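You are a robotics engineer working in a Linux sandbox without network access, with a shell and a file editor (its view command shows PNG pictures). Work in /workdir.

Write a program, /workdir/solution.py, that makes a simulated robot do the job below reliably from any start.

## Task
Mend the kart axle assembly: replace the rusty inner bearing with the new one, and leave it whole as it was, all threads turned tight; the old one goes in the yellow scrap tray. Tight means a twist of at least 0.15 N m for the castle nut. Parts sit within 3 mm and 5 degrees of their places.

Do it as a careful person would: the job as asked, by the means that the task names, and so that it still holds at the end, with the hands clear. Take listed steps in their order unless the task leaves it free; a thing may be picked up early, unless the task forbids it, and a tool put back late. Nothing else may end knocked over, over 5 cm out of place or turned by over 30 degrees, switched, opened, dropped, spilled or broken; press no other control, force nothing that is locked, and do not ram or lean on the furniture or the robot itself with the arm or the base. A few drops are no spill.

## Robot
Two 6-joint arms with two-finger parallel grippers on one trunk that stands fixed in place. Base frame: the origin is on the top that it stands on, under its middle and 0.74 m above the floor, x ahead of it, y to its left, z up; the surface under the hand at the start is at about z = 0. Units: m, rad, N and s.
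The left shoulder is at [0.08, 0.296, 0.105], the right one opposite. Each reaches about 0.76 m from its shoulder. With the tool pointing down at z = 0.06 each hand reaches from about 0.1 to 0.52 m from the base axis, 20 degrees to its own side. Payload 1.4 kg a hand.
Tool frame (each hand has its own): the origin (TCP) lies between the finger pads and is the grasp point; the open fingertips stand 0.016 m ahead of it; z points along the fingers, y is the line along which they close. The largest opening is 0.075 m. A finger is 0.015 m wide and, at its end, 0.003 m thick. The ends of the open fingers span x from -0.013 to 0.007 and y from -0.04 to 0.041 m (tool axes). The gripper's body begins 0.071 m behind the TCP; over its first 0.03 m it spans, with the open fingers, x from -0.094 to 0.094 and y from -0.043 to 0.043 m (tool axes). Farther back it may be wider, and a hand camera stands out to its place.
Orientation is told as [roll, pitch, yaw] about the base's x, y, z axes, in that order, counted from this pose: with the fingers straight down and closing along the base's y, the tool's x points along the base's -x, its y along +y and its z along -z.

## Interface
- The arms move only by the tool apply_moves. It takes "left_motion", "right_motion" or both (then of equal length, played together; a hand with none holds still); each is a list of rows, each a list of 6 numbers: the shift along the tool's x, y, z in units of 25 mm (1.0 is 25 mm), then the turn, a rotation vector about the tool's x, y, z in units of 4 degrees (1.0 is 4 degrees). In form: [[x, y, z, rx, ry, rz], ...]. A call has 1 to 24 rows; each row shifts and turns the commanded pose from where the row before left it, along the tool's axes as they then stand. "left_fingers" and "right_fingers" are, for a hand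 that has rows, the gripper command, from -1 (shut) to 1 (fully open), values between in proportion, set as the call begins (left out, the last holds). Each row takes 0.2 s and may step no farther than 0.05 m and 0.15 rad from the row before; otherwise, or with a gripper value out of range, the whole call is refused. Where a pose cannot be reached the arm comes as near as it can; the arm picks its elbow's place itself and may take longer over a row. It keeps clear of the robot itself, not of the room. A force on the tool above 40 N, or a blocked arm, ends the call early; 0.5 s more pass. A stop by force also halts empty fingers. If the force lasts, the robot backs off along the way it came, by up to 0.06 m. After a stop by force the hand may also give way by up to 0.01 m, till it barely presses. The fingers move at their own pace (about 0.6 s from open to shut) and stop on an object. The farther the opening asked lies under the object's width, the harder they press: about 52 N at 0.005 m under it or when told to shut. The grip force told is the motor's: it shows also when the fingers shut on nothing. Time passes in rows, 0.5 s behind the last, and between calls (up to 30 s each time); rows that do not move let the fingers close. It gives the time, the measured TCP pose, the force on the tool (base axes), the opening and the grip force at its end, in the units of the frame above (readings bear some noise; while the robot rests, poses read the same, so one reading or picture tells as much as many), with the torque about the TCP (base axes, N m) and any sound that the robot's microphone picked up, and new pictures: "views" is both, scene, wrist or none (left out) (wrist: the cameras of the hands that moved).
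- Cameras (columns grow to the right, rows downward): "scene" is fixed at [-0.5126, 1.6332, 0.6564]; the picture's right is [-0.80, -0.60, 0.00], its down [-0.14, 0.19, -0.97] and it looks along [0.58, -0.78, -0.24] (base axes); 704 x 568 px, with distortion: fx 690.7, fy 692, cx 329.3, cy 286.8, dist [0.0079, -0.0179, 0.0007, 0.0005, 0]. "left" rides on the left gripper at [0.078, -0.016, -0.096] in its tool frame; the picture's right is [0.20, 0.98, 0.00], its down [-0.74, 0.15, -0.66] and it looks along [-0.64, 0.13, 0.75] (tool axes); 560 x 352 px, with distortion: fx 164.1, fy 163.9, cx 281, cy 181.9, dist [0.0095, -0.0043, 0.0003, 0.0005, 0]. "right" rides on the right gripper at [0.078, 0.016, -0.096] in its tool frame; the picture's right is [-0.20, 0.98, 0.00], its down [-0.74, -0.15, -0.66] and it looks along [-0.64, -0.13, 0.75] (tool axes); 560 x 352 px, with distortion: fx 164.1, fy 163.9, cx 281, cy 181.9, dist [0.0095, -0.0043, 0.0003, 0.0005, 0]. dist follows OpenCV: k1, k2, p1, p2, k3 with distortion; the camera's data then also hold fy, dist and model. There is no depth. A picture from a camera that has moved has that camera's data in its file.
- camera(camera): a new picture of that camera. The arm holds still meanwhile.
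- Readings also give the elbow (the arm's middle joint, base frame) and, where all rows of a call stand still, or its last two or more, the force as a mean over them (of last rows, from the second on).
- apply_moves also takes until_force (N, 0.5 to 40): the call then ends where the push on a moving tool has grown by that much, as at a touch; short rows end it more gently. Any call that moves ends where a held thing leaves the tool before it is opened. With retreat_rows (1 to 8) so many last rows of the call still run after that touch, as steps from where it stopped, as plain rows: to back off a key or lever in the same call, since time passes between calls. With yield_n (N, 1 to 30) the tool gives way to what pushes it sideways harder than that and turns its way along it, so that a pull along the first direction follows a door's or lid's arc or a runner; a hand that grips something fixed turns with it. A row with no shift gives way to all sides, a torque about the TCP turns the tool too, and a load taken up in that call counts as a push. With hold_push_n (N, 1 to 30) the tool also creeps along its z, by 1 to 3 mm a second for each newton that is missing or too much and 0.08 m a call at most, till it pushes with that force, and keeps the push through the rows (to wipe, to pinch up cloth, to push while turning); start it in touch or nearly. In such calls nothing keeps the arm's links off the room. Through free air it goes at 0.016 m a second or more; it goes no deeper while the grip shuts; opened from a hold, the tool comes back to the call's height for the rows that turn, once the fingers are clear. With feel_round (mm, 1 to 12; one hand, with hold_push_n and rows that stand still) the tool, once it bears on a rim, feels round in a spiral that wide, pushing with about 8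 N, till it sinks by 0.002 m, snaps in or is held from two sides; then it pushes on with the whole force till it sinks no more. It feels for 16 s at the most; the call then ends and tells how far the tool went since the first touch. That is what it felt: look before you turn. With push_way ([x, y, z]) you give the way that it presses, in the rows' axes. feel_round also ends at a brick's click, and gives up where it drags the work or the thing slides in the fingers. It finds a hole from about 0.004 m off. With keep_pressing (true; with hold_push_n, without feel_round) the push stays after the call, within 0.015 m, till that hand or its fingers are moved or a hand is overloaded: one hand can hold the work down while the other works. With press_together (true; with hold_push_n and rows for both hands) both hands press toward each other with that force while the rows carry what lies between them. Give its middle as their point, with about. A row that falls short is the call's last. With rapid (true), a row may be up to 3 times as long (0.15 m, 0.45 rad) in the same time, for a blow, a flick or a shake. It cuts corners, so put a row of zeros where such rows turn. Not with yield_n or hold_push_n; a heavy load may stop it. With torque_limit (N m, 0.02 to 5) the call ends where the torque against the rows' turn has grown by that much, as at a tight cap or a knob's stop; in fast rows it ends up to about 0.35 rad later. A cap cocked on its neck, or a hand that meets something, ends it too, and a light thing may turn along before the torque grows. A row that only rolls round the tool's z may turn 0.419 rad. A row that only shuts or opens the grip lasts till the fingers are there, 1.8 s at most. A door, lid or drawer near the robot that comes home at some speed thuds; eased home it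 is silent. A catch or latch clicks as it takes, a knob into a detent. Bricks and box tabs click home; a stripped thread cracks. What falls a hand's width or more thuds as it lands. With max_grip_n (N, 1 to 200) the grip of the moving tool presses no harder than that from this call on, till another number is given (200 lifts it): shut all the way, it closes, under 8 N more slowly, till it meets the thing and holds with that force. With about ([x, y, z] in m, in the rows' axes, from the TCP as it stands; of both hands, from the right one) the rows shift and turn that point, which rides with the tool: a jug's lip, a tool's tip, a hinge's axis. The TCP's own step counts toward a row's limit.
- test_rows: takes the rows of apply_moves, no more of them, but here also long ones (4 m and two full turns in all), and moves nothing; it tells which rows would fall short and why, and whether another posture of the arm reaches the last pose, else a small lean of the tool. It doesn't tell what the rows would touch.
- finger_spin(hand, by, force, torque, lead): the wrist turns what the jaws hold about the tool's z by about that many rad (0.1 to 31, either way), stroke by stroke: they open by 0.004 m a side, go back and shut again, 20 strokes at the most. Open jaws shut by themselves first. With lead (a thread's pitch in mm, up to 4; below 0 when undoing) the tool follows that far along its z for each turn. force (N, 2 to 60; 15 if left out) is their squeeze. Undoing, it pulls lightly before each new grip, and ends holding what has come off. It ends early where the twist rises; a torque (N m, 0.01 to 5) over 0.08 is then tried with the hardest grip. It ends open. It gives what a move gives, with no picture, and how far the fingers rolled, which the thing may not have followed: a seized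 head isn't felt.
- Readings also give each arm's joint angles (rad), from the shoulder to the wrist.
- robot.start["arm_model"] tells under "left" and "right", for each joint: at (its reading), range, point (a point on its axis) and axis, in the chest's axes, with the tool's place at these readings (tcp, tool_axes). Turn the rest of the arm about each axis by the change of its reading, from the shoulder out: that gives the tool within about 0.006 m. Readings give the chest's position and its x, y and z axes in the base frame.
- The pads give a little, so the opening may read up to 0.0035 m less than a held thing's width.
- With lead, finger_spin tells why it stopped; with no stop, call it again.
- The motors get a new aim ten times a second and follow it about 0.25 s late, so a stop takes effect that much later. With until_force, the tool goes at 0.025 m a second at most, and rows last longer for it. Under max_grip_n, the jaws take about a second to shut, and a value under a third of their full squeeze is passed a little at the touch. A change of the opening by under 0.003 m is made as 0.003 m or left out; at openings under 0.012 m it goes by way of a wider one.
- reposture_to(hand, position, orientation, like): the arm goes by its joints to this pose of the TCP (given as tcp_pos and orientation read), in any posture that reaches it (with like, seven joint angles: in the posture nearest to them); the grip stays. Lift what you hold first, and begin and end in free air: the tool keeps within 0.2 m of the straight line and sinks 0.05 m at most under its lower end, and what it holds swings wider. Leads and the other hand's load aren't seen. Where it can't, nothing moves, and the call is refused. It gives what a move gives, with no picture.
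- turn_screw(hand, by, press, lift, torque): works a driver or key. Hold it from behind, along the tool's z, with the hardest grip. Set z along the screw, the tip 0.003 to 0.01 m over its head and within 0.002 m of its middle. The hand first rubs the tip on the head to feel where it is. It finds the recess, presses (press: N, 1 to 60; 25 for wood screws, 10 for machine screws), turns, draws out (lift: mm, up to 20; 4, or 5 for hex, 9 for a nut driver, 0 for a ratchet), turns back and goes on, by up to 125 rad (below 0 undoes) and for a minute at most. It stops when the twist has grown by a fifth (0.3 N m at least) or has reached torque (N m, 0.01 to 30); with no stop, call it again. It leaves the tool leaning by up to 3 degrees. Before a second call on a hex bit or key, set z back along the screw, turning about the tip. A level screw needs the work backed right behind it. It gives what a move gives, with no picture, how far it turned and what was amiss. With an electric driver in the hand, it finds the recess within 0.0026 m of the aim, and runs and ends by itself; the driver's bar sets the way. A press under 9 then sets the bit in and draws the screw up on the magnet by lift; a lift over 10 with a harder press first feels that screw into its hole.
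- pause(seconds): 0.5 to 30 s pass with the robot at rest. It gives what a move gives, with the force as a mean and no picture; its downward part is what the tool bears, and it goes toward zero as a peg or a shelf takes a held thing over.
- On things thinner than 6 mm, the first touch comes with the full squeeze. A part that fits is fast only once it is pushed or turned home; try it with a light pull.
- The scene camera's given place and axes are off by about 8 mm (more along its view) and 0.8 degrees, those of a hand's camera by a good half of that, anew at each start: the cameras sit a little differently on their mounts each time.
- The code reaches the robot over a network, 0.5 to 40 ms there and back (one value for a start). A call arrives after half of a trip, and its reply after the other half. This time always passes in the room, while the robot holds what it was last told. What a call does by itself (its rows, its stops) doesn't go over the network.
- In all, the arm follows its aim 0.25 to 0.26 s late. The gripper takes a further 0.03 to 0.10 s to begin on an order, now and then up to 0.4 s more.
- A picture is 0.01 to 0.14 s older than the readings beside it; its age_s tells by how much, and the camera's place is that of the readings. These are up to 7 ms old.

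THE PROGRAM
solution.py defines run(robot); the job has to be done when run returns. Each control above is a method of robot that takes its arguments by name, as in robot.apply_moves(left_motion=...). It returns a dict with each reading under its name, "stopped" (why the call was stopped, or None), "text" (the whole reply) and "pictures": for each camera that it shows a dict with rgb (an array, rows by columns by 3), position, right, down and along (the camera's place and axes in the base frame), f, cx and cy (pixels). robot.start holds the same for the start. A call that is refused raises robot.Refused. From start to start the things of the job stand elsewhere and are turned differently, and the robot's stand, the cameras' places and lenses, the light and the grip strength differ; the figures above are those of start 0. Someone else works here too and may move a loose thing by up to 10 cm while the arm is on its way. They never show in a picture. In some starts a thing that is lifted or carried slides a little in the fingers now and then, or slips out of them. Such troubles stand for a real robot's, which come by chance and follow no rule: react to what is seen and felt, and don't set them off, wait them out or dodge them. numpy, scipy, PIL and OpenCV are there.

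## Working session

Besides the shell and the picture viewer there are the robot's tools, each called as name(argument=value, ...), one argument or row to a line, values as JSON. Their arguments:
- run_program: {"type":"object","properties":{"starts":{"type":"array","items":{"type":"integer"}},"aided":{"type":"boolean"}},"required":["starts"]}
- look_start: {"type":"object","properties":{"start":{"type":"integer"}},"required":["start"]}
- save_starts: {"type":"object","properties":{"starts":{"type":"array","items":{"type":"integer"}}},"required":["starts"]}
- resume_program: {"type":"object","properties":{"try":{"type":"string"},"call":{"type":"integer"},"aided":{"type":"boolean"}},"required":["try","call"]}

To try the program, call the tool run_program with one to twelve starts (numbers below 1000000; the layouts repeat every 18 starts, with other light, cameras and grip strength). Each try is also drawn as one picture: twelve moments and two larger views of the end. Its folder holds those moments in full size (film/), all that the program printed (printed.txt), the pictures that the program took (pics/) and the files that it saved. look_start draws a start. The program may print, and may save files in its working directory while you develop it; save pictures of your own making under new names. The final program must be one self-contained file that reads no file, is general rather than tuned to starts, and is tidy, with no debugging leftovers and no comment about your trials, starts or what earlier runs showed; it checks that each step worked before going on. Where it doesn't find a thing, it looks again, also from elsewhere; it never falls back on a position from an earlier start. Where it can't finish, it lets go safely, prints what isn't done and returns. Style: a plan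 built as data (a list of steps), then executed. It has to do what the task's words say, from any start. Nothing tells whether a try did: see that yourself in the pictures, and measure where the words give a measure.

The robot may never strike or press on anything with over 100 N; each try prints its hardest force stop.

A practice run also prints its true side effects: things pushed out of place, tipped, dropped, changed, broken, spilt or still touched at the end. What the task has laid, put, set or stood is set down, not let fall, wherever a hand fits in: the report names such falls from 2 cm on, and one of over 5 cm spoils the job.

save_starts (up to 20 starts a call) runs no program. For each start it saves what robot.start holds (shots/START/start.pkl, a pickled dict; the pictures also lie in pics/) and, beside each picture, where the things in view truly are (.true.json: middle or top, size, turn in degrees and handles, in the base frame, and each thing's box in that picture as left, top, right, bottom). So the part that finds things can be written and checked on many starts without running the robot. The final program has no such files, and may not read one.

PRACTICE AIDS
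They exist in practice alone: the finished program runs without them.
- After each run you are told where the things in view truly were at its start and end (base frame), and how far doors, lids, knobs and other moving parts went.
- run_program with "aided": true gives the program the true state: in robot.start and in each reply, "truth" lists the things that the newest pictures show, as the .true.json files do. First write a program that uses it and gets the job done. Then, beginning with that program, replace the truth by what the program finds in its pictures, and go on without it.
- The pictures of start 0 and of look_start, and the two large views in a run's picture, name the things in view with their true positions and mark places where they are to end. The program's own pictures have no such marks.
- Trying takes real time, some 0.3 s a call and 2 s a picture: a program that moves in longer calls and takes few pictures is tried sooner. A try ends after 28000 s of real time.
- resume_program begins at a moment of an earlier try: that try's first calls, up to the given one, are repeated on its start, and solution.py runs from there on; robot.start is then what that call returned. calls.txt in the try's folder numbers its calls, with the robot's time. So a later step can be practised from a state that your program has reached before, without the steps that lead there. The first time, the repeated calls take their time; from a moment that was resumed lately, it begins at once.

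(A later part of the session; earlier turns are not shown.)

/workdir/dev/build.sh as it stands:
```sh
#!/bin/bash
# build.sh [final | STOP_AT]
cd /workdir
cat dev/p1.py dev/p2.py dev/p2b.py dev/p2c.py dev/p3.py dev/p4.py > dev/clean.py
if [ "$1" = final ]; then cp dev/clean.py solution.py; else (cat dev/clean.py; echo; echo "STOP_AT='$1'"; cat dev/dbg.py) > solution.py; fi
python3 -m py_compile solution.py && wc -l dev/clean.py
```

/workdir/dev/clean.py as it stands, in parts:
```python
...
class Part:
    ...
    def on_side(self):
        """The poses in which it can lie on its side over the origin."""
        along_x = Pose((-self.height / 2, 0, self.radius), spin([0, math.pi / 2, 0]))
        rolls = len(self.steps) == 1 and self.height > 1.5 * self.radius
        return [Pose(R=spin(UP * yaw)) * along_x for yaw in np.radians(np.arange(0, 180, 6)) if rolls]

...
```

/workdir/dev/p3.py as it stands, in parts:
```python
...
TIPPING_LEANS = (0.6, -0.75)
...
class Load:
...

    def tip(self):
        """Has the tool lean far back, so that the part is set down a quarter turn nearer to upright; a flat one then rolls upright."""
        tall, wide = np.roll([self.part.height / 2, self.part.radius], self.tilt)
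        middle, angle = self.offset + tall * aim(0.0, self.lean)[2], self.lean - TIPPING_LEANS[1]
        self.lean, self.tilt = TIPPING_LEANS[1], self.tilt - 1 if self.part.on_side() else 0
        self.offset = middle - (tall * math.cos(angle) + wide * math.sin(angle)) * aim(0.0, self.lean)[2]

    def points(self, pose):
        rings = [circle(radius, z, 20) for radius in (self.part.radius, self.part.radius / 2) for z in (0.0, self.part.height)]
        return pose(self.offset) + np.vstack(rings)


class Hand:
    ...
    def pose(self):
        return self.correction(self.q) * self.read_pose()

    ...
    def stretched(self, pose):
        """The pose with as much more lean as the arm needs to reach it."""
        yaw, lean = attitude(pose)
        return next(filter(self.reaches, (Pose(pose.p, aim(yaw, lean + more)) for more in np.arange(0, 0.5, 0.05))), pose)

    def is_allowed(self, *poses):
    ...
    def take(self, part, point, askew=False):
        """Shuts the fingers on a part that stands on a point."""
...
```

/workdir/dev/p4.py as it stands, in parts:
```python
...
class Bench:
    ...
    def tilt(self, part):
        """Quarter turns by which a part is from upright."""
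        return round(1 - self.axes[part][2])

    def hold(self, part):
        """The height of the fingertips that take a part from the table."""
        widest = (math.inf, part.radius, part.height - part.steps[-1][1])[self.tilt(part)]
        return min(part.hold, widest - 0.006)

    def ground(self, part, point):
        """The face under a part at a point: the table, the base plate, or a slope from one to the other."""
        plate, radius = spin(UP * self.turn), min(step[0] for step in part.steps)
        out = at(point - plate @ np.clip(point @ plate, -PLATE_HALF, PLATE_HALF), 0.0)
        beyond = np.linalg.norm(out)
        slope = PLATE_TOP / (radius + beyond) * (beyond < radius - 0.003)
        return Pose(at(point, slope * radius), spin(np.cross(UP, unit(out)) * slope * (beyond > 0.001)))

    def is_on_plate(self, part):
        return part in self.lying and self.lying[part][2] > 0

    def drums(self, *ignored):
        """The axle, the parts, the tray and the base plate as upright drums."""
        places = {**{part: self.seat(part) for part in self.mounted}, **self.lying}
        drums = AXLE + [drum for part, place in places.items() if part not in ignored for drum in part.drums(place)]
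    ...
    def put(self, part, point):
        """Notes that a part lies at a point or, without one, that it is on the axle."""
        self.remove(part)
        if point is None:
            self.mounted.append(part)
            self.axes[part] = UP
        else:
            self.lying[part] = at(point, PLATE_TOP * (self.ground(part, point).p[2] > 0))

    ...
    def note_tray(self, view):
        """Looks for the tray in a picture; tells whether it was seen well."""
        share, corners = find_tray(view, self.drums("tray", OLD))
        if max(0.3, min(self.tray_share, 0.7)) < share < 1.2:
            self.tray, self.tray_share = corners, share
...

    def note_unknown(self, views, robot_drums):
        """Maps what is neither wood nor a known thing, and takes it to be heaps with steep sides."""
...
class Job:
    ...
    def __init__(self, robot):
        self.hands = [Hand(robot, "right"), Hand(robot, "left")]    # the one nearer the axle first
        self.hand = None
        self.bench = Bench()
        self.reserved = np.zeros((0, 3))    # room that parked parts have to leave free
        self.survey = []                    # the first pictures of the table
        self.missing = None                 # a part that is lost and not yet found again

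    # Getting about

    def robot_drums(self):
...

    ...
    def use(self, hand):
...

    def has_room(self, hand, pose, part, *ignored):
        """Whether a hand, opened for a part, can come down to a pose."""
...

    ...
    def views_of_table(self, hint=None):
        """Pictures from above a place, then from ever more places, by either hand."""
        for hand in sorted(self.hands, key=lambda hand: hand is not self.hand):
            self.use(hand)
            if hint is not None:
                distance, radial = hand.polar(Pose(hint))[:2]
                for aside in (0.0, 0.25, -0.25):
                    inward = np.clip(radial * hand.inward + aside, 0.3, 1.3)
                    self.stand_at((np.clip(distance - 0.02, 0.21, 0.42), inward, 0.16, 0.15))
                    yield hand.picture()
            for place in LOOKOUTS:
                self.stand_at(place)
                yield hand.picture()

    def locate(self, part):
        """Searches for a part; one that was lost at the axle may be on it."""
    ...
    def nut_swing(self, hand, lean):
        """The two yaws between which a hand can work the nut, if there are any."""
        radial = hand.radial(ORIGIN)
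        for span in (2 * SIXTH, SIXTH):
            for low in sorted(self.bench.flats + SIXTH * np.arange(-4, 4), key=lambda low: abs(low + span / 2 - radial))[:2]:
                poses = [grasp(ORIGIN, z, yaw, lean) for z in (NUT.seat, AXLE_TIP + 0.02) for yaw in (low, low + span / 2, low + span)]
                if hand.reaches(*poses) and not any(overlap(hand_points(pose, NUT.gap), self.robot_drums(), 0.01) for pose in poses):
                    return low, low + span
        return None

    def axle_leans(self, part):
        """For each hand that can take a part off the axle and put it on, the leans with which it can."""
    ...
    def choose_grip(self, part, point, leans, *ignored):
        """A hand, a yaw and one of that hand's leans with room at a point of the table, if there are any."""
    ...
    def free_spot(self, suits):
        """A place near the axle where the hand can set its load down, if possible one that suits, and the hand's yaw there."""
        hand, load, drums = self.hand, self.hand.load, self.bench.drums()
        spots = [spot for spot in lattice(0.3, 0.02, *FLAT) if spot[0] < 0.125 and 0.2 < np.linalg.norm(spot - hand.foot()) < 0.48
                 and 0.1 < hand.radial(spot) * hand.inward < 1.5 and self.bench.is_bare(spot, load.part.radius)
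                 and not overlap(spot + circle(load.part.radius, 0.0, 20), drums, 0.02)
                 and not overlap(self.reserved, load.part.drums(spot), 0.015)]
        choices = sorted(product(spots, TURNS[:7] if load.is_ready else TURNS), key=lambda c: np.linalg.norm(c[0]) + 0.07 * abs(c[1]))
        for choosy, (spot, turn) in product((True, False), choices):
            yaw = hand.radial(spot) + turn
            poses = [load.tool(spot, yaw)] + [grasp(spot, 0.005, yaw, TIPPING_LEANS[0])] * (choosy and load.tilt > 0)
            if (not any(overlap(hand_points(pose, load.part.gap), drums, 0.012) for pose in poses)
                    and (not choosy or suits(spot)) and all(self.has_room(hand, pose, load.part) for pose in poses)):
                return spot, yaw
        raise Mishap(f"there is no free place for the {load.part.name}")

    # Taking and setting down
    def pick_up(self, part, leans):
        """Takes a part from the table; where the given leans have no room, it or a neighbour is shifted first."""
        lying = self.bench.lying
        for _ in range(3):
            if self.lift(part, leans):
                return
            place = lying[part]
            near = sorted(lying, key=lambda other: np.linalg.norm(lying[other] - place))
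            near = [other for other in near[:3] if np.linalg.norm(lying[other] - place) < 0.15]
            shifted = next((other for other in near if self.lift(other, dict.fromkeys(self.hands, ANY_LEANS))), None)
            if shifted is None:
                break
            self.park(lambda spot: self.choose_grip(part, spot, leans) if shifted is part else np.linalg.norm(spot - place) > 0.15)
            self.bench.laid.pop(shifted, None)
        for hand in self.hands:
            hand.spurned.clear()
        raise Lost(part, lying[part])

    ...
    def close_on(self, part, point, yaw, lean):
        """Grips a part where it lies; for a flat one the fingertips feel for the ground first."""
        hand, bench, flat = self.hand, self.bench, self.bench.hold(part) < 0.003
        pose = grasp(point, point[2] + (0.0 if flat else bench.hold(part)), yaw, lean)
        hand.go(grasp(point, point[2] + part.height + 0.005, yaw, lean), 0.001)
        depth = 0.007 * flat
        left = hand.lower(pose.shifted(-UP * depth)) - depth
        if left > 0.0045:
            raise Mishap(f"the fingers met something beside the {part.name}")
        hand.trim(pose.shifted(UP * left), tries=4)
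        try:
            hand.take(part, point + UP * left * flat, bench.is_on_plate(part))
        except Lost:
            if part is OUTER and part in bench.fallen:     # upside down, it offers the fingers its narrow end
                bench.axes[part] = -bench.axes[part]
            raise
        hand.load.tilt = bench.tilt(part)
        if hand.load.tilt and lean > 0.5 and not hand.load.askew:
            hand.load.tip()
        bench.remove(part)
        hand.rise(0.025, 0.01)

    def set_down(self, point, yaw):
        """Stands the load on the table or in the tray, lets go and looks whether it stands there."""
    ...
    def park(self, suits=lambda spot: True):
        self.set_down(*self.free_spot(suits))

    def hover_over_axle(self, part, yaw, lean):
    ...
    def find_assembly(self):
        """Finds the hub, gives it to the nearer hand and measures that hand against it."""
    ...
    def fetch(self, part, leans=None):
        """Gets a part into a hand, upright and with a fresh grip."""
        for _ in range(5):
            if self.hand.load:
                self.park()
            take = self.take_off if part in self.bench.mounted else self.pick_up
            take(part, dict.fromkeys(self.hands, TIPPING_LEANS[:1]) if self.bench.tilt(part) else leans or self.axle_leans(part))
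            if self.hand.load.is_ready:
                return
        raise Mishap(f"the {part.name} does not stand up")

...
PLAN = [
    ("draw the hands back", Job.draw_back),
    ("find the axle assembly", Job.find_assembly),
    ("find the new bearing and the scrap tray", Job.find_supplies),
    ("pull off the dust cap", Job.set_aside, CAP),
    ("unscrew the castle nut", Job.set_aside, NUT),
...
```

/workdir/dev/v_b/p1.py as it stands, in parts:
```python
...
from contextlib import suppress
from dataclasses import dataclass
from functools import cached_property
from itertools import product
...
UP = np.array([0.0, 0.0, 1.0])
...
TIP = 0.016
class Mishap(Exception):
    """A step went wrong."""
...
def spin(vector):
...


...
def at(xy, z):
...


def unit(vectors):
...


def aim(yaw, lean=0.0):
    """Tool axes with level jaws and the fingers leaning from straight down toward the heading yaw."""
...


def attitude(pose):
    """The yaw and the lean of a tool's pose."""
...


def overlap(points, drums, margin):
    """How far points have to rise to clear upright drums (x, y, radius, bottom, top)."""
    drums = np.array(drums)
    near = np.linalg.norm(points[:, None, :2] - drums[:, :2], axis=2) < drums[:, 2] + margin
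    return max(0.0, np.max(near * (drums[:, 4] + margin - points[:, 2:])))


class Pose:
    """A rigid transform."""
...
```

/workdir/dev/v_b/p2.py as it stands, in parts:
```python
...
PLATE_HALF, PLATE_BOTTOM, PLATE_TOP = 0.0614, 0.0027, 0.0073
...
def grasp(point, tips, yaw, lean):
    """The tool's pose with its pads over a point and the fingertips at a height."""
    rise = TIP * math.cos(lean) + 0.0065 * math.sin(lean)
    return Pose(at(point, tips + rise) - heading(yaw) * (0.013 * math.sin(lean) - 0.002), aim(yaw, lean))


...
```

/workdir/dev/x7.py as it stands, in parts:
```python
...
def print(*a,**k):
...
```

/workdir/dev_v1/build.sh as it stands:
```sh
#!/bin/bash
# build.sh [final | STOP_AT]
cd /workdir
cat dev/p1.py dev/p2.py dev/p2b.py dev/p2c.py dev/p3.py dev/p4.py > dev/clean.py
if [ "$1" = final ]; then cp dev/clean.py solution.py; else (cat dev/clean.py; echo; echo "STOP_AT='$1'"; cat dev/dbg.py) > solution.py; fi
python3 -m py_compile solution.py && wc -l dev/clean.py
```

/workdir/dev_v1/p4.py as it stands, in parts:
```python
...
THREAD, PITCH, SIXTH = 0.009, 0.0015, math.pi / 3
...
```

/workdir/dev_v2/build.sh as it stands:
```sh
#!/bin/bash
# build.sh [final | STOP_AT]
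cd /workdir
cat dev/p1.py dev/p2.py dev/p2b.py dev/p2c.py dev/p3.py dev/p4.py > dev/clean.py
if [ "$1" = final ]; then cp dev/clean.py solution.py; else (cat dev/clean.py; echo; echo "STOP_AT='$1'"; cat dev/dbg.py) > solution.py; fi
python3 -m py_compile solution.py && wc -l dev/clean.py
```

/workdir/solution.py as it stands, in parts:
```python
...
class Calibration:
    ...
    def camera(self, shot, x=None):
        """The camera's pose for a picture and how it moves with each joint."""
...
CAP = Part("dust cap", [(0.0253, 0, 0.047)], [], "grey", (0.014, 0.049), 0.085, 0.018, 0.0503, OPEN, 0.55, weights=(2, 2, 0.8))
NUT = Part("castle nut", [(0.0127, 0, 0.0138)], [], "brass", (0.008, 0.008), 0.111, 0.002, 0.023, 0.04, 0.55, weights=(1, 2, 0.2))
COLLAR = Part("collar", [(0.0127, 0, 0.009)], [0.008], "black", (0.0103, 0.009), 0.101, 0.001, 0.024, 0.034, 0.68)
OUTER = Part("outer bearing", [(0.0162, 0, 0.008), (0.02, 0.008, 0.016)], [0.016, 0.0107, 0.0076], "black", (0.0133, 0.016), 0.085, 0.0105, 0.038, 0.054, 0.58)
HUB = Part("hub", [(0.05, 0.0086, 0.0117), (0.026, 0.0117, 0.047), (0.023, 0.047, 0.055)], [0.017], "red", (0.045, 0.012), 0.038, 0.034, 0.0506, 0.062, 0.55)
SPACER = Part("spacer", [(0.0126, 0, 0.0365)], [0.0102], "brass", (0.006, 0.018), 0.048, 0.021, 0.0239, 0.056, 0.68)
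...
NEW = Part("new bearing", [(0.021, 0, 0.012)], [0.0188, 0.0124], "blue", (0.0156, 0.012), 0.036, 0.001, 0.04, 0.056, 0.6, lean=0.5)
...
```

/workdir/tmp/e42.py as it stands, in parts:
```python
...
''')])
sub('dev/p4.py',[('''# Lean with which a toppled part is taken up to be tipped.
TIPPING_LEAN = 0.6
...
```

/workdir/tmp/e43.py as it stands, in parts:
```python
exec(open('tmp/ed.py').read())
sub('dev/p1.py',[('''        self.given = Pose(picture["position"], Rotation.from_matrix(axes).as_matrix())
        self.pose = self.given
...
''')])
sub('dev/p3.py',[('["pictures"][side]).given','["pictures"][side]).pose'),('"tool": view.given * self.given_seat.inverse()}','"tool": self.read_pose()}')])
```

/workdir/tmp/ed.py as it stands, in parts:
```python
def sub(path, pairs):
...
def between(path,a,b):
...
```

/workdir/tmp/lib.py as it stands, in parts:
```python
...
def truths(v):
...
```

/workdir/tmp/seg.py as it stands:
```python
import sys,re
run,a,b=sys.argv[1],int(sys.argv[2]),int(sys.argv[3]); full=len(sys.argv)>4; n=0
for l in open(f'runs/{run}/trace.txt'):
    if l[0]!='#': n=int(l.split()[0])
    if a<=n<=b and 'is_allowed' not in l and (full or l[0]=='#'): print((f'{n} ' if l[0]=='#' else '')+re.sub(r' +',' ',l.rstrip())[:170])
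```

```bash
cd /workdir && python3 - <<'E'
exec(open('tmp/ed.py').read())
sub('dev/p1.py',[('from dataclasses import dataclass\n','from dataclasses import dataclass, replace\n')])
sub('dev/p2.py',[
('''    rise = TIP * math.cos(lean) + 0.0065 * math.sin(lean)
''','''    rise = TIP * math.cos(lean) + (0.0065 if lean > 0 else -0.009) * math.sin(lean)
'''),
])
sub('dev/p3.py',[
(between('dev/p3.py','    def tip(self):','    def points(self, pose):'),
'''    def tipped(self):
        """The load as the tool sets it down leaning far back: a quarter turn nearer to upright, from where a flat part rolls on."""
        tall, wide = np.roll([self.part.height / 2, self.part.radius], self.tilt)
        lean, middle = TIPPING_LEANS[1], self.offset + tall * aim(0.0, self.lean)[2]
        offset = middle - (tall * math.cos(self.lean - lean) + wide * math.sin(self.lean - lean)) * aim(0.0, lean)[2]
        return replace(self, offset=offset, lean=lean, tilt=self.tilt - 1 if self.part.on_side() else 0)

'''),
('''        """The pose with as much more lean as the arm needs to reach it."""
        yaw, lean = attitude(pose)
        return next(filter(self.reaches, (Pose(pose.p, aim(yaw, lean + more)) for more in np.arange(0, 0.5, 0.05))), pose)
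''','''        """The pose with as much more or less lean as the arm needs to reach it."""
        yaw, lean = attitude(pose)
        leans = lean + np.r_[0:0.5:0.05, -0.05:-0.5:-0.05]
        return next(filter(self.reaches, (Pose(pose.p, aim(yaw, lean)) for lean in leans)), pose)
'''),
])
sub('dev/p4.py',[
(between('dev/p4.py','    def hold(self, part):','    def is_on_plate('),
'''    def hold(self, part):
        """The height of the fingertips that take a loose part; a flat one that may not stand upright is taken at its bottom."""
        if self.tilt(part) == 1:
            return min(part.hold, part.radius - 0.006)
        return 0.001 if part.height < 0.02 and (self.tilt(part) or self.is_on_plate(part)) else part.hold

    def off_plate(self, point):
        """The level step to a point from the nearest one of the base plate."""
        plate = spin(UP * self.turn)
        return at(point - plate @ np.clip(point @ plate, -PLATE_HALF, PLATE_HALF), 0.0)

    def ground(self, part, point):
        """The face under a part at a point: the table, the base plate, or a slope from one to the other."""
        out, radius = self.off_plate(point), min(step[0] for step in part.steps)
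        beyond = np.linalg.norm(out)
        slope = PLATE_TOP / (radius + beyond) * (beyond < radius - 0.003)
        return Pose(at(point, slope * radius), spin(np.cross(UP, unit(out)) * slope * (beyond > 0.001)))

'''),
('''PLATE_TOP * (self.ground(part, point).p[2] > 0))''','''PLATE_TOP * (np.linalg.norm(self.off_plate(point)) < part.radius))'''),
('''        self.missing = None                 # a part that is lost and not yet found again
''','''        self.missing = None                 # a part that is lost and not yet found again
        self.cramped = None                 # the hand that last had no room to tip a part
'''),
('''one that suits, and the hand's yaw there."""''','''one that suits, and the hand's yaw there; or None."""'''),
('''        raise Mishap(f"there is no free place for the {load.part.name}")
''','''        return None
'''),
('''                self.use(hand)
                continue
''','''                self.use(hand)
                leans = {hand: leans[hand], **leans}
                continue
'''),
('''        if hand.load.tilt and lean > 0.5 and not hand.load.askew:
            hand.load.tip()
''',''''''),
('''        self.set_down(*self.free_spot(suits))
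''','''        """Sets the load down at a free place; a toppled one is tipped, if the grip and the room allow it."""
        hand, load = self.hand, self.hand.load
        if load.tilt and load.lean > 0.5 and not load.askew:
            hand.load = load.tipped()
            place = self.free_spot(lambda spot: True)
            if place:
                return self.set_down(*place)
            hand.load, self.cramped = load, hand
        place = self.free_spot(suits)
        if not place:
            raise Mishap(f"there is no free place for the {load.part.name}")
        self.set_down(*place)
'''),
('''            self.park(lambda spot: self.choose_grip(part, spot, leans) if shifted is part else np.linalg.norm(spot - place) > 0.15)
''','''            if shifted is part:
                self.park(lambda spot: self.bench.tilt(part) == 1 or self.choose_grip(part, spot, leans))
            else:
                self.park(lambda spot: np.linalg.norm(spot - place) > 0.15)
'''),
('''            take = self.take_off if part in self.bench.mounted else self.pick_up
            take(part, dict.fromkeys(self.hands, TIPPING_LEANS[:1]) if self.bench.tilt(part) else leans or self.axle_leans(part))
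''','''            take = self.take_off if part in self.bench.mounted else self.pick_up
            tipping = {hand: TIPPING_LEANS[:1] for hand in self.hands if hand is not self.cramped}
            take(part, tipping if self.bench.tilt(part) else leans or self.axle_leans(part))
'''),
])
E
sed -n '/def free_spot/,/def close_on/p' dev/p4.py
```

```text
    def free_spot(self, suits):
        """A place near the axle where the hand can set its load down, if possible one that suits, and the hand's yaw there; or None."""
        hand, load, drums = self.hand, self.hand.load, self.bench.drums()
        spots = [spot for spot in lattice(0.3, 0.02, *FLAT) if spot[0] < 0.125 and 0.2 < np.linalg.norm(spot - hand.foot()) < 0.48
                 and 0.1 < hand.radial(spot) * hand.inward < 1.5 and self.bench.is_bare(spot, load.part.radius)
                 and not overlap(spot + circle(load.part.radius, 0.0, 20), drums, 0.02)
                 and not overlap(self.reserved, load.part.drums(spot), 0.015)]
        choices = sorted(product(spots, TURNS[:7] if load.is_ready else TURNS), key=lambda c: np.linalg.norm(c[0]) + 0.07 * abs(c[1]))
        for choosy, (spot, turn) in product((True, False), choices):
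            yaw = hand.radial(spot) + turn
            poses = [load.tool(spot, yaw)] + [grasp(spot, 0.005, yaw, TIPPING_LEANS[0])] * (choosy and load.tilt > 0)
            if (not any(overlap(hand_points(pose, load.part.gap), drums, 0.012) for pose in poses)
                    and (not choosy or suits(spot)) and all(self.has_room(hand, pose, load.part) for pose in poses)):
                return spot, yaw
        return None

    # Taking and setting down

    def pick_up(self, part, leans):
        """Takes a part from the table; where the given leans have no room, it or a neighbour is shifted first."""
        lying = self.bench.lying
        for _ in range(3):
            if self.lift(part, leans):
                return
            place = lying[part]
            near = sorted(lying, key=lambda other: np.linalg.norm(lying[other] - place))
            near = [other for other in near[:3] if np.linalg.norm(lying[other] - place) < 0.15]
            shifted = next((other for other in near if self.lift(other, dict.fromkeys(self.hands, ANY_LEANS))), None)
            if shifted is None:
                break
            if shifted is part:
                self.park(lambda spot: self.bench.tilt(part) == 1 or self.choose_grip(part, spot, leans))
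            else:
                self.park(lambda spot: np.linalg.norm(spot - place) > 0.15)
            self.bench.laid.pop(shifted, None)
        for hand in self.hands:
            hand.spurned.clear()
        raise Lost(part, lying[part])

    def lift(self, part, leans):
        """Lifts a part after a close look at it, or a second look from elsewhere; tells whether there was room."""
        bench, confirmed = self.bench, False
        for _ in range(8):
            point, axis = bench.lying[part], bench.axes[part]
            grip = self.choose_grip(part, point, leans)
            if grip is None:
                return False
            hand, yaw, lean = grip
            if hand is not self.hand or not hand.calibrated:
                self.use(hand)
                leans = {hand: leans[hand], **leans}
                continue
            hand.spurned.append(grasp(point, point[2] + bench.hold(part), yaw, lean))
            self.travel(grasp(point, part.height + 0.04, yaw, lean), part.gap)
            seen = bench.note_part(hand.picture(), part)
            if (seen or confirmed) and np.linalg.norm(bench.lying[part] - point) < 0.006 and axis @ bench.axes[part] > 0.97:
                self.close_on(part, bench.lying[part], yaw, lean)
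                hand.spurned.pop()
                return True
            hand.spurned.pop()
            if not seen:
                self.locate(part)
                confirmed = np.linalg.norm(bench.lying[part] - point) < 0.006
        raise Mishap(f"the {part.name} could not be approached")

    def close_on(self, part, point, yaw, lean):
```

```bash
cd /workdir && python3 - <<'E'
exec(open('tmp/ed.py').read())
sub('dev/p1.py',[('''    return max(0.0, np.max(near * (drums[:, 4] + margin - points[:, 2:])))''','''    return np.max(near * (drums[:, 4] + margin - points[:, 2:]), initial=0.0)''')])
sub('dev/p4.py',[
('''drums, 0.02)
                 and not overlap(self.reserved, load.part.drums(spot), 0.015)]
''','''drums, 0.02)]
'''),
('''                    and (not choosy or suits(spot)) and all(self.has_room(hand, pose, load.part) for pose in poses)):
''','''                    and (not choosy or (not overlap(self.reserved, load.part.drums(spot), 0.015) and suits(spot)))
                    and all(self.has_room(hand, pose, load.part) for pose in poses)):
'''),
('''# room that parked parts have to leave free''','''# room that parked parts should leave free'''),
])
E
cat > dev/x8.py <<'E'

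def resume(job):
    job.find_assembly()
    b=job.bench; b.mounted=[NEW,SPACER,HUB]; b.undone=THREAD
    for part,p in ((CAP,(-0.122,-0.001)),(NUT,(-0.001,-0.122)),(COLLAR,(0.101,-0.061))): b.put(part,at(p,0))
    for v in job.survey: b.note_tray(v)
    b.put(OUTER,at((0,0.1),0)); b.fallen.add(OUTER); job.locate(OUTER)
    b.note_unknown(job.survey,job.robot_drums())
PLAN[:]=[("resume",resume)]+PLAN[14:]
E
dev/build.sh "mount collar"; cat dev/x8.py >> solution.py; python3 -m py_compile solution.py
```

```text
1772 dev/clean.py
```

resume_program(
  try="038_start112",
  call=481,
  aided=true,
)

```text
start 112: the program crashed; ended at 598 s after 0 calls; force stops 0; side effects: none; picture: runs/041_start112/film.png
truly, at the start (base frame, m): new bearing middle [0.351, -0.28, 0.006], turned -118.0 degrees; kart hub middle [0.315, -0.07, 0.066], turned -90.0 degrees; dust cap middle [0.315, -0.07, 0.11], turned -90.0 degrees; yellow scrap tray top [0.42, 0.15, 0.004], turned -90.0 degrees; yellow scrap tray middle [0.42, 0.15, 0.014], turned -90.0 degrees; motor leaflet middle [0.647, 0.4, 0.133], turned 179.0 degrees; new spark plug middle [0.338, 0.565, 0.049], turned 180.0 degrees; reed block middle [0.272, 0.565, 0.027], turned 180.0 degrees; parts block middle [0.26, 0.565, 0.013], turned 180.0 degrees; carton leaflet middle [0.54, -0.571, 0.133], turned 0.0 degrees; small carburetor middle [0.185, 0.565, 0.064], turned 180.0 degrees; kart axle leaflet middle [0.625, -0.028, 0.133], turned -90.0 degrees; filter dish middle [0.35, 0.665, 0.006], turned 180.0 degrees; pleated filter middle [0.26, 0.665, 0.014], turned 180.0 degrees; filter cover middle [0.17, 0.655, 0.005], turned 180.0 degrees
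truly, at the end (base frame, m): bearing spacer tube middle [0.315, -0.07, 0.066], turned -91.0 degrees; kart hub middle [0.315, -0.071, 0.066], turned -90.0 degrees; flanged outer bearing middle [0.338, 0.013, 0.008], turned -62.0 degrees; axle collar middle [0.416, -0.131, 0.005], turned -107.0 degrees; castle nut middle [0.314, -0.192, 0.008], turned 172.0 degrees; dust cap middle [0.193, -0.071, 0.025], turned -72.0 degrees; rusty inner bearing middle [0.425, 0.156, 0.01], turned -81.0 degrees; yellow scrap tray top [0.42, 0.15, 0.004], turned -90.0 degrees; yellow scrap tray middle [0.42, 0.15, 0.014], turned -90.0 degrees; kart axle leaflet middle [0.625, -0.028, 0.133], turned -90.0 degrees; small carburetor middle [0.185, 0.565, 0.064], turned 180.0 degrees; new spark plug middle [0.338, 0.565, 0.049], turned 180.0 degrees; reed block middle [0.272, 0.565, 0.027], turned 180.0 degrees; parts block middle [0.26, 0.565, 0.013], turned 180.0 degrees
Traceback (most recent call last):
  File "solution.py", line 1872, in run
    try: _run(robot)
         ~~~~^^^^^^^
  File "solution.py", line 1766, in run
    job = Job(robot)
  File "solution.py", line 1104, in __init__
    self.hands = [Hand(robot, "right"), Hand(robot, "left")]    # the one nearer the axle first
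                                        ~~~~^^^^^^^^^^^^^^^
  File "solution.py", line 723, in __init__
    self.given_seat = self.command.inverse() * View(robot.start["pictures"][side]).pose
                                                    ~~~~~~~~~~~~~~~~~~~~~~~^^^^^^
KeyError: 'left'

Traceback (most recent call last):
  File "solution.py", line 1876, in run
    print(f'end {_T[0]:.0f}s calls {_N[0]} cpu {_time.process_time():.0f}',[ (h.side[0],h.calibrated) for h in _JOB[0].hands])
                                                                                                               ^^^^^^^^^^^^^
AttributeError: 'NoneType' object has no attribute 'hands'
```

```bash
cd /workdir && cat >> dev/x8.py <<'E'
_run8=run
def run(robot):
    for side in ("right","left"): robot.start["pictures"][side]=robot.camera(camera=side)["pictures"][side]
    _run8(robot)
E
dev/build.sh "mount collar"; cat dev/x8.py >> solution.py; python3 -m py_compile solution.py
```

```text
1772 dev/clean.py
```

resume_program(
  try="038_start112",
  call=481,
  aided=true,
)

```text
start 112: the program ran to its end; ended at 779 s after 138 calls; force stops 0; side effects: none; picture: runs/042_start112/film.png
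truly, at the start (base frame, m): new bearing middle [0.351, -0.28, 0.006], turned -118.0 degrees; kart hub middle [0.315, -0.07, 0.066], turned -90.0 degrees; dust cap middle [0.315, -0.07, 0.11], turned -90.0 degrees; yellow scrap tray top [0.42, 0.15, 0.004], turned -90.0 degrees; yellow scrap tray middle [0.42, 0.15, 0.014], turned -90.0 degrees; motor leaflet middle [0.647, 0.4, 0.133], turned 179.0 degrees; new spark plug middle [0.338, 0.565, 0.049], turned 180.0 degrees; reed block middle [0.272, 0.565, 0.027], turned 180.0 degrees; parts block middle [0.26, 0.565, 0.013], turned 180.0 degrees; carton leaflet middle [0.54, -0.571, 0.133], turned 0.0 degrees; small carburetor middle [0.185, 0.565, 0.064], turned 180.0 degrees; kart axle leaflet middle [0.625, -0.028, 0.133], turned -90.0 degrees; filter dish middle [0.35, 0.665, 0.006], turned 180.0 degrees; pleated filter middle [0.26, 0.665, 0.014], turned 180.0 degrees; filter cover middle [0.17, 0.655, 0.005], turned 180.0 degrees
truly, at the end (base frame, m): kart hub middle [0.315, -0.071, 0.066], turned -90.0 degrees; flanged outer bearing middle [0.315, -0.07, 0.093], turned 180.0 degrees; axle collar middle [0.416, -0.131, 0.005], turned -107.0 degrees; castle nut middle [0.314, -0.192, 0.008], turned 172.0 degrees; dust cap middle [0.193, -0.071, 0.025], turned -72.0 degrees; rusty inner bearing middle [0.425, 0.156, 0.01], turned -81.0 degrees; yellow scrap tray top [0.42, 0.15, 0.004], turned -90.0 degrees; yellow scrap tray middle [0.42, 0.15, 0.014], turned -90.0 degrees; kart axle leaflet middle [0.625, -0.028, 0.133], turned -90.0 degrees; small carburetor middle [0.185, 0.565, 0.064], turned 180.0 degrees; new spark plug middle [0.338, 0.565, 0.049], turned 180.0 degrees; reed block middle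 [0.272, 0.565, 0.027], turned 180.0 degrees; parts block middle [0.26, 0.565, 0.013], turned 180.0 degrees
[688s #62] mount outer bearing: Lost('the outer bearing is lost or out of reach')
end 780s calls 130 cpu 23 [('r', True), ('l', True)]
```

```bash
cd /workdir && python3 tmp/seg.py 042_start112 40 140 | grep -v "stand share" | cut -c1-130; python3 - <<'E'
exec(open('tmp/lib.py').read())
for v in load('042_start112'):
    t=truths(v).get(OUTER)
    if t and v.n>50: print(v.n,np.round(t[0]*1000),t[1]['tilt'])
E
```

```text
41 # seat share 0.9
54 # = calibrate -> list7
54 # = choose_grip outer bearing [23. 83.8 0. ] lr -> (left,-1.3642,0.4)
56 # find outer bearing view 56 hint [23. 83.8 0. ] -> [22. 85.5 0. ] 0.57
56 # >>> close_on outer bearing [22. 85.5 0. ] -1.3642 0.4
60 # = lower P[21.3 88.5 27.8][-78.2 22.9] -> -0.0007
62 # !! close_on outer bearing [22. 85.5 0. ] -1.3642 0.4 Lost('the outer bearing is lost or out of reach')
62 # !! lift outer bearing rl Lost('the outer bearing is lost or out of reach')
62 # !! pick_up outer bearing rl Lost('the outer bearing is lost or out of reach')
62 # !!!! mount outer bearing Lost('the outer bearing is lost or out of reach')
62 # > recover the outer bearing is lost or out of reach
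63 # >> locate outer bearing
65 # find outer bearing view 65 hint [22. 85.5 0. ] -> [21. 85.3 0. ] 0.63
65 # > pick_up outer bearing rl
65 # >> lift outer bearing rl
65 # = choose_grip outer bearing [21. 85.3 0. ] rl -> (left,-1.365,0.6)
67 # find outer bearing view 67 hint [21. 85.3 0. ] -> None
67 # >>> locate outer bearing
69 # find outer bearing view 69 hint [21. 85.3 0. ] -> [20.5 85.5 0. ] 0.64
69 # = choose_grip outer bearing [20.5 85.5 0. ] rl -> (left,-1.3654,0.6)
71 # find outer bearing view 71 hint [20.5 85.5 0. ] -> None
71 # >>> close_on outer bearing [20.5 85.5 0. ] -1.3654 0.6
78 # = lower P[19.4 90.7 9.9][-78.2 34.4] -> 0.0084
80 # = lift outer bearing rl -> True
80 # > park
80 # = free_spot -> ([-100. 100. 0.],0.5014)
80 # >> set_down [-100. 100. 0.] 0.5014
89 # = lower P[-93.3 103.7 18.5][ 28.7 -43. ] -> 0.0189
91 # > pick_up outer bearing rl
91 # >> lift outer bearing rl
91 # = choose_grip outer bearing [-101. 98.6 0. ] rl -> (right,1.1143,0.3)
91 # >>> rest
94 # = choose_grip outer bearing [-101. 98.6 0. ] rl -> (right,1.1143,0.3)
96 # find outer bearing view 96 hint [-101. 98.6 0. ] -> [-73.7 123.9 0. ] 0.78
96 # = choose_grip outer bearing [-73.7 123.9 0. ] rl -> (right,1.0805,0.3)
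98 # find outer bearing view 98 hint [-73.7 123.9 0. ] -> [-73.7 123.6 0. ] 0.77
98 # >>> close_on outer bearing [-73.7 123.6 0. ] 1.0805 0.3
102 # = lower P[-74.6 122. 27.7][61.9 17.2] -> -0.0014
108 # = lift outer bearing rl -> True
127 # = lower P[ -1.7 -1.5 104.8][40.8 16.9] -> 0.0063
128 # > leave_on_axle outer bearing
130 # * on1.82
130 # ===== mount collar
52 [23. 83.  0.] 180
54 [23. 83.  0.] 180
56 [23. 83.  0.] 180
65 [24. 82.  0.] 180
67 [24. 82.  0.] 180
69 [24. 82.  0.] 180
71 [24. 82.  0.] 180
96 [-75. 121.   0.] 0
98 [-75. 121.   0.] 0
110 [  1.   2. 148.] 1
130 [ 0.  0. 85.] 0
```

```bash
cd /workdir; ls; cat dev/build.sh; cat dev/b7.sh; wc -l dev/p*.py dev/clean.py; ls -d runs/* 2>/dev/null | tail -5; ls | head -50
```

```text
__pycache__
dev
dev_v1
dev_v2
pics
runs
shots
solution.py
start0
tmp
#!/bin/bash
# build.sh [final | STOP_AT]
cd /workdir
cat dev/p1.py dev/p2.py dev/p2b.py dev/p2c.py dev/p3.py dev/p4.py > dev/clean.py
if [ "$1" = final ]; then cp dev/clean.py solution.py; else (cat dev/clean.py; echo; echo "STOP_AT='$1'"; cat dev/dbg.py) > solution.py; fi
python3 -m py_compile solution.py && wc -l dev/clean.py
#!/bin/bash
cd /workdir
dev/build.sh "mount collar"; echo "DROPS=${1:-{'rusty bearing':(0.03,0.09),'new bearing':(0.02,0.085),'spacer':(0.02,0.08),'hub':(0.02,0.11),'outer bearing':(0.02,0.09)\}}" >> solution.py; cat dev/x7.py >> solution.py; python3 -m py_compile solution.py; grep ^DROPS solution.py
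   290 dev/p1.py
   202 dev/p2.py
    92 dev/p2b.py
    87 dev/p2c.py
   290 dev/p3.py
   124 dev/p3_old.py
   811 dev/p4.py
    13 dev/prep.py
  1772 dev/clean.py
  3681 total
runs/040_start127
runs/040_start128
runs/040_start129
runs/041_start112
runs/042_start112
__pycache__
dev
dev_v1
dev_v2
pics
runs
shots
solution.py
start0
tmp
```

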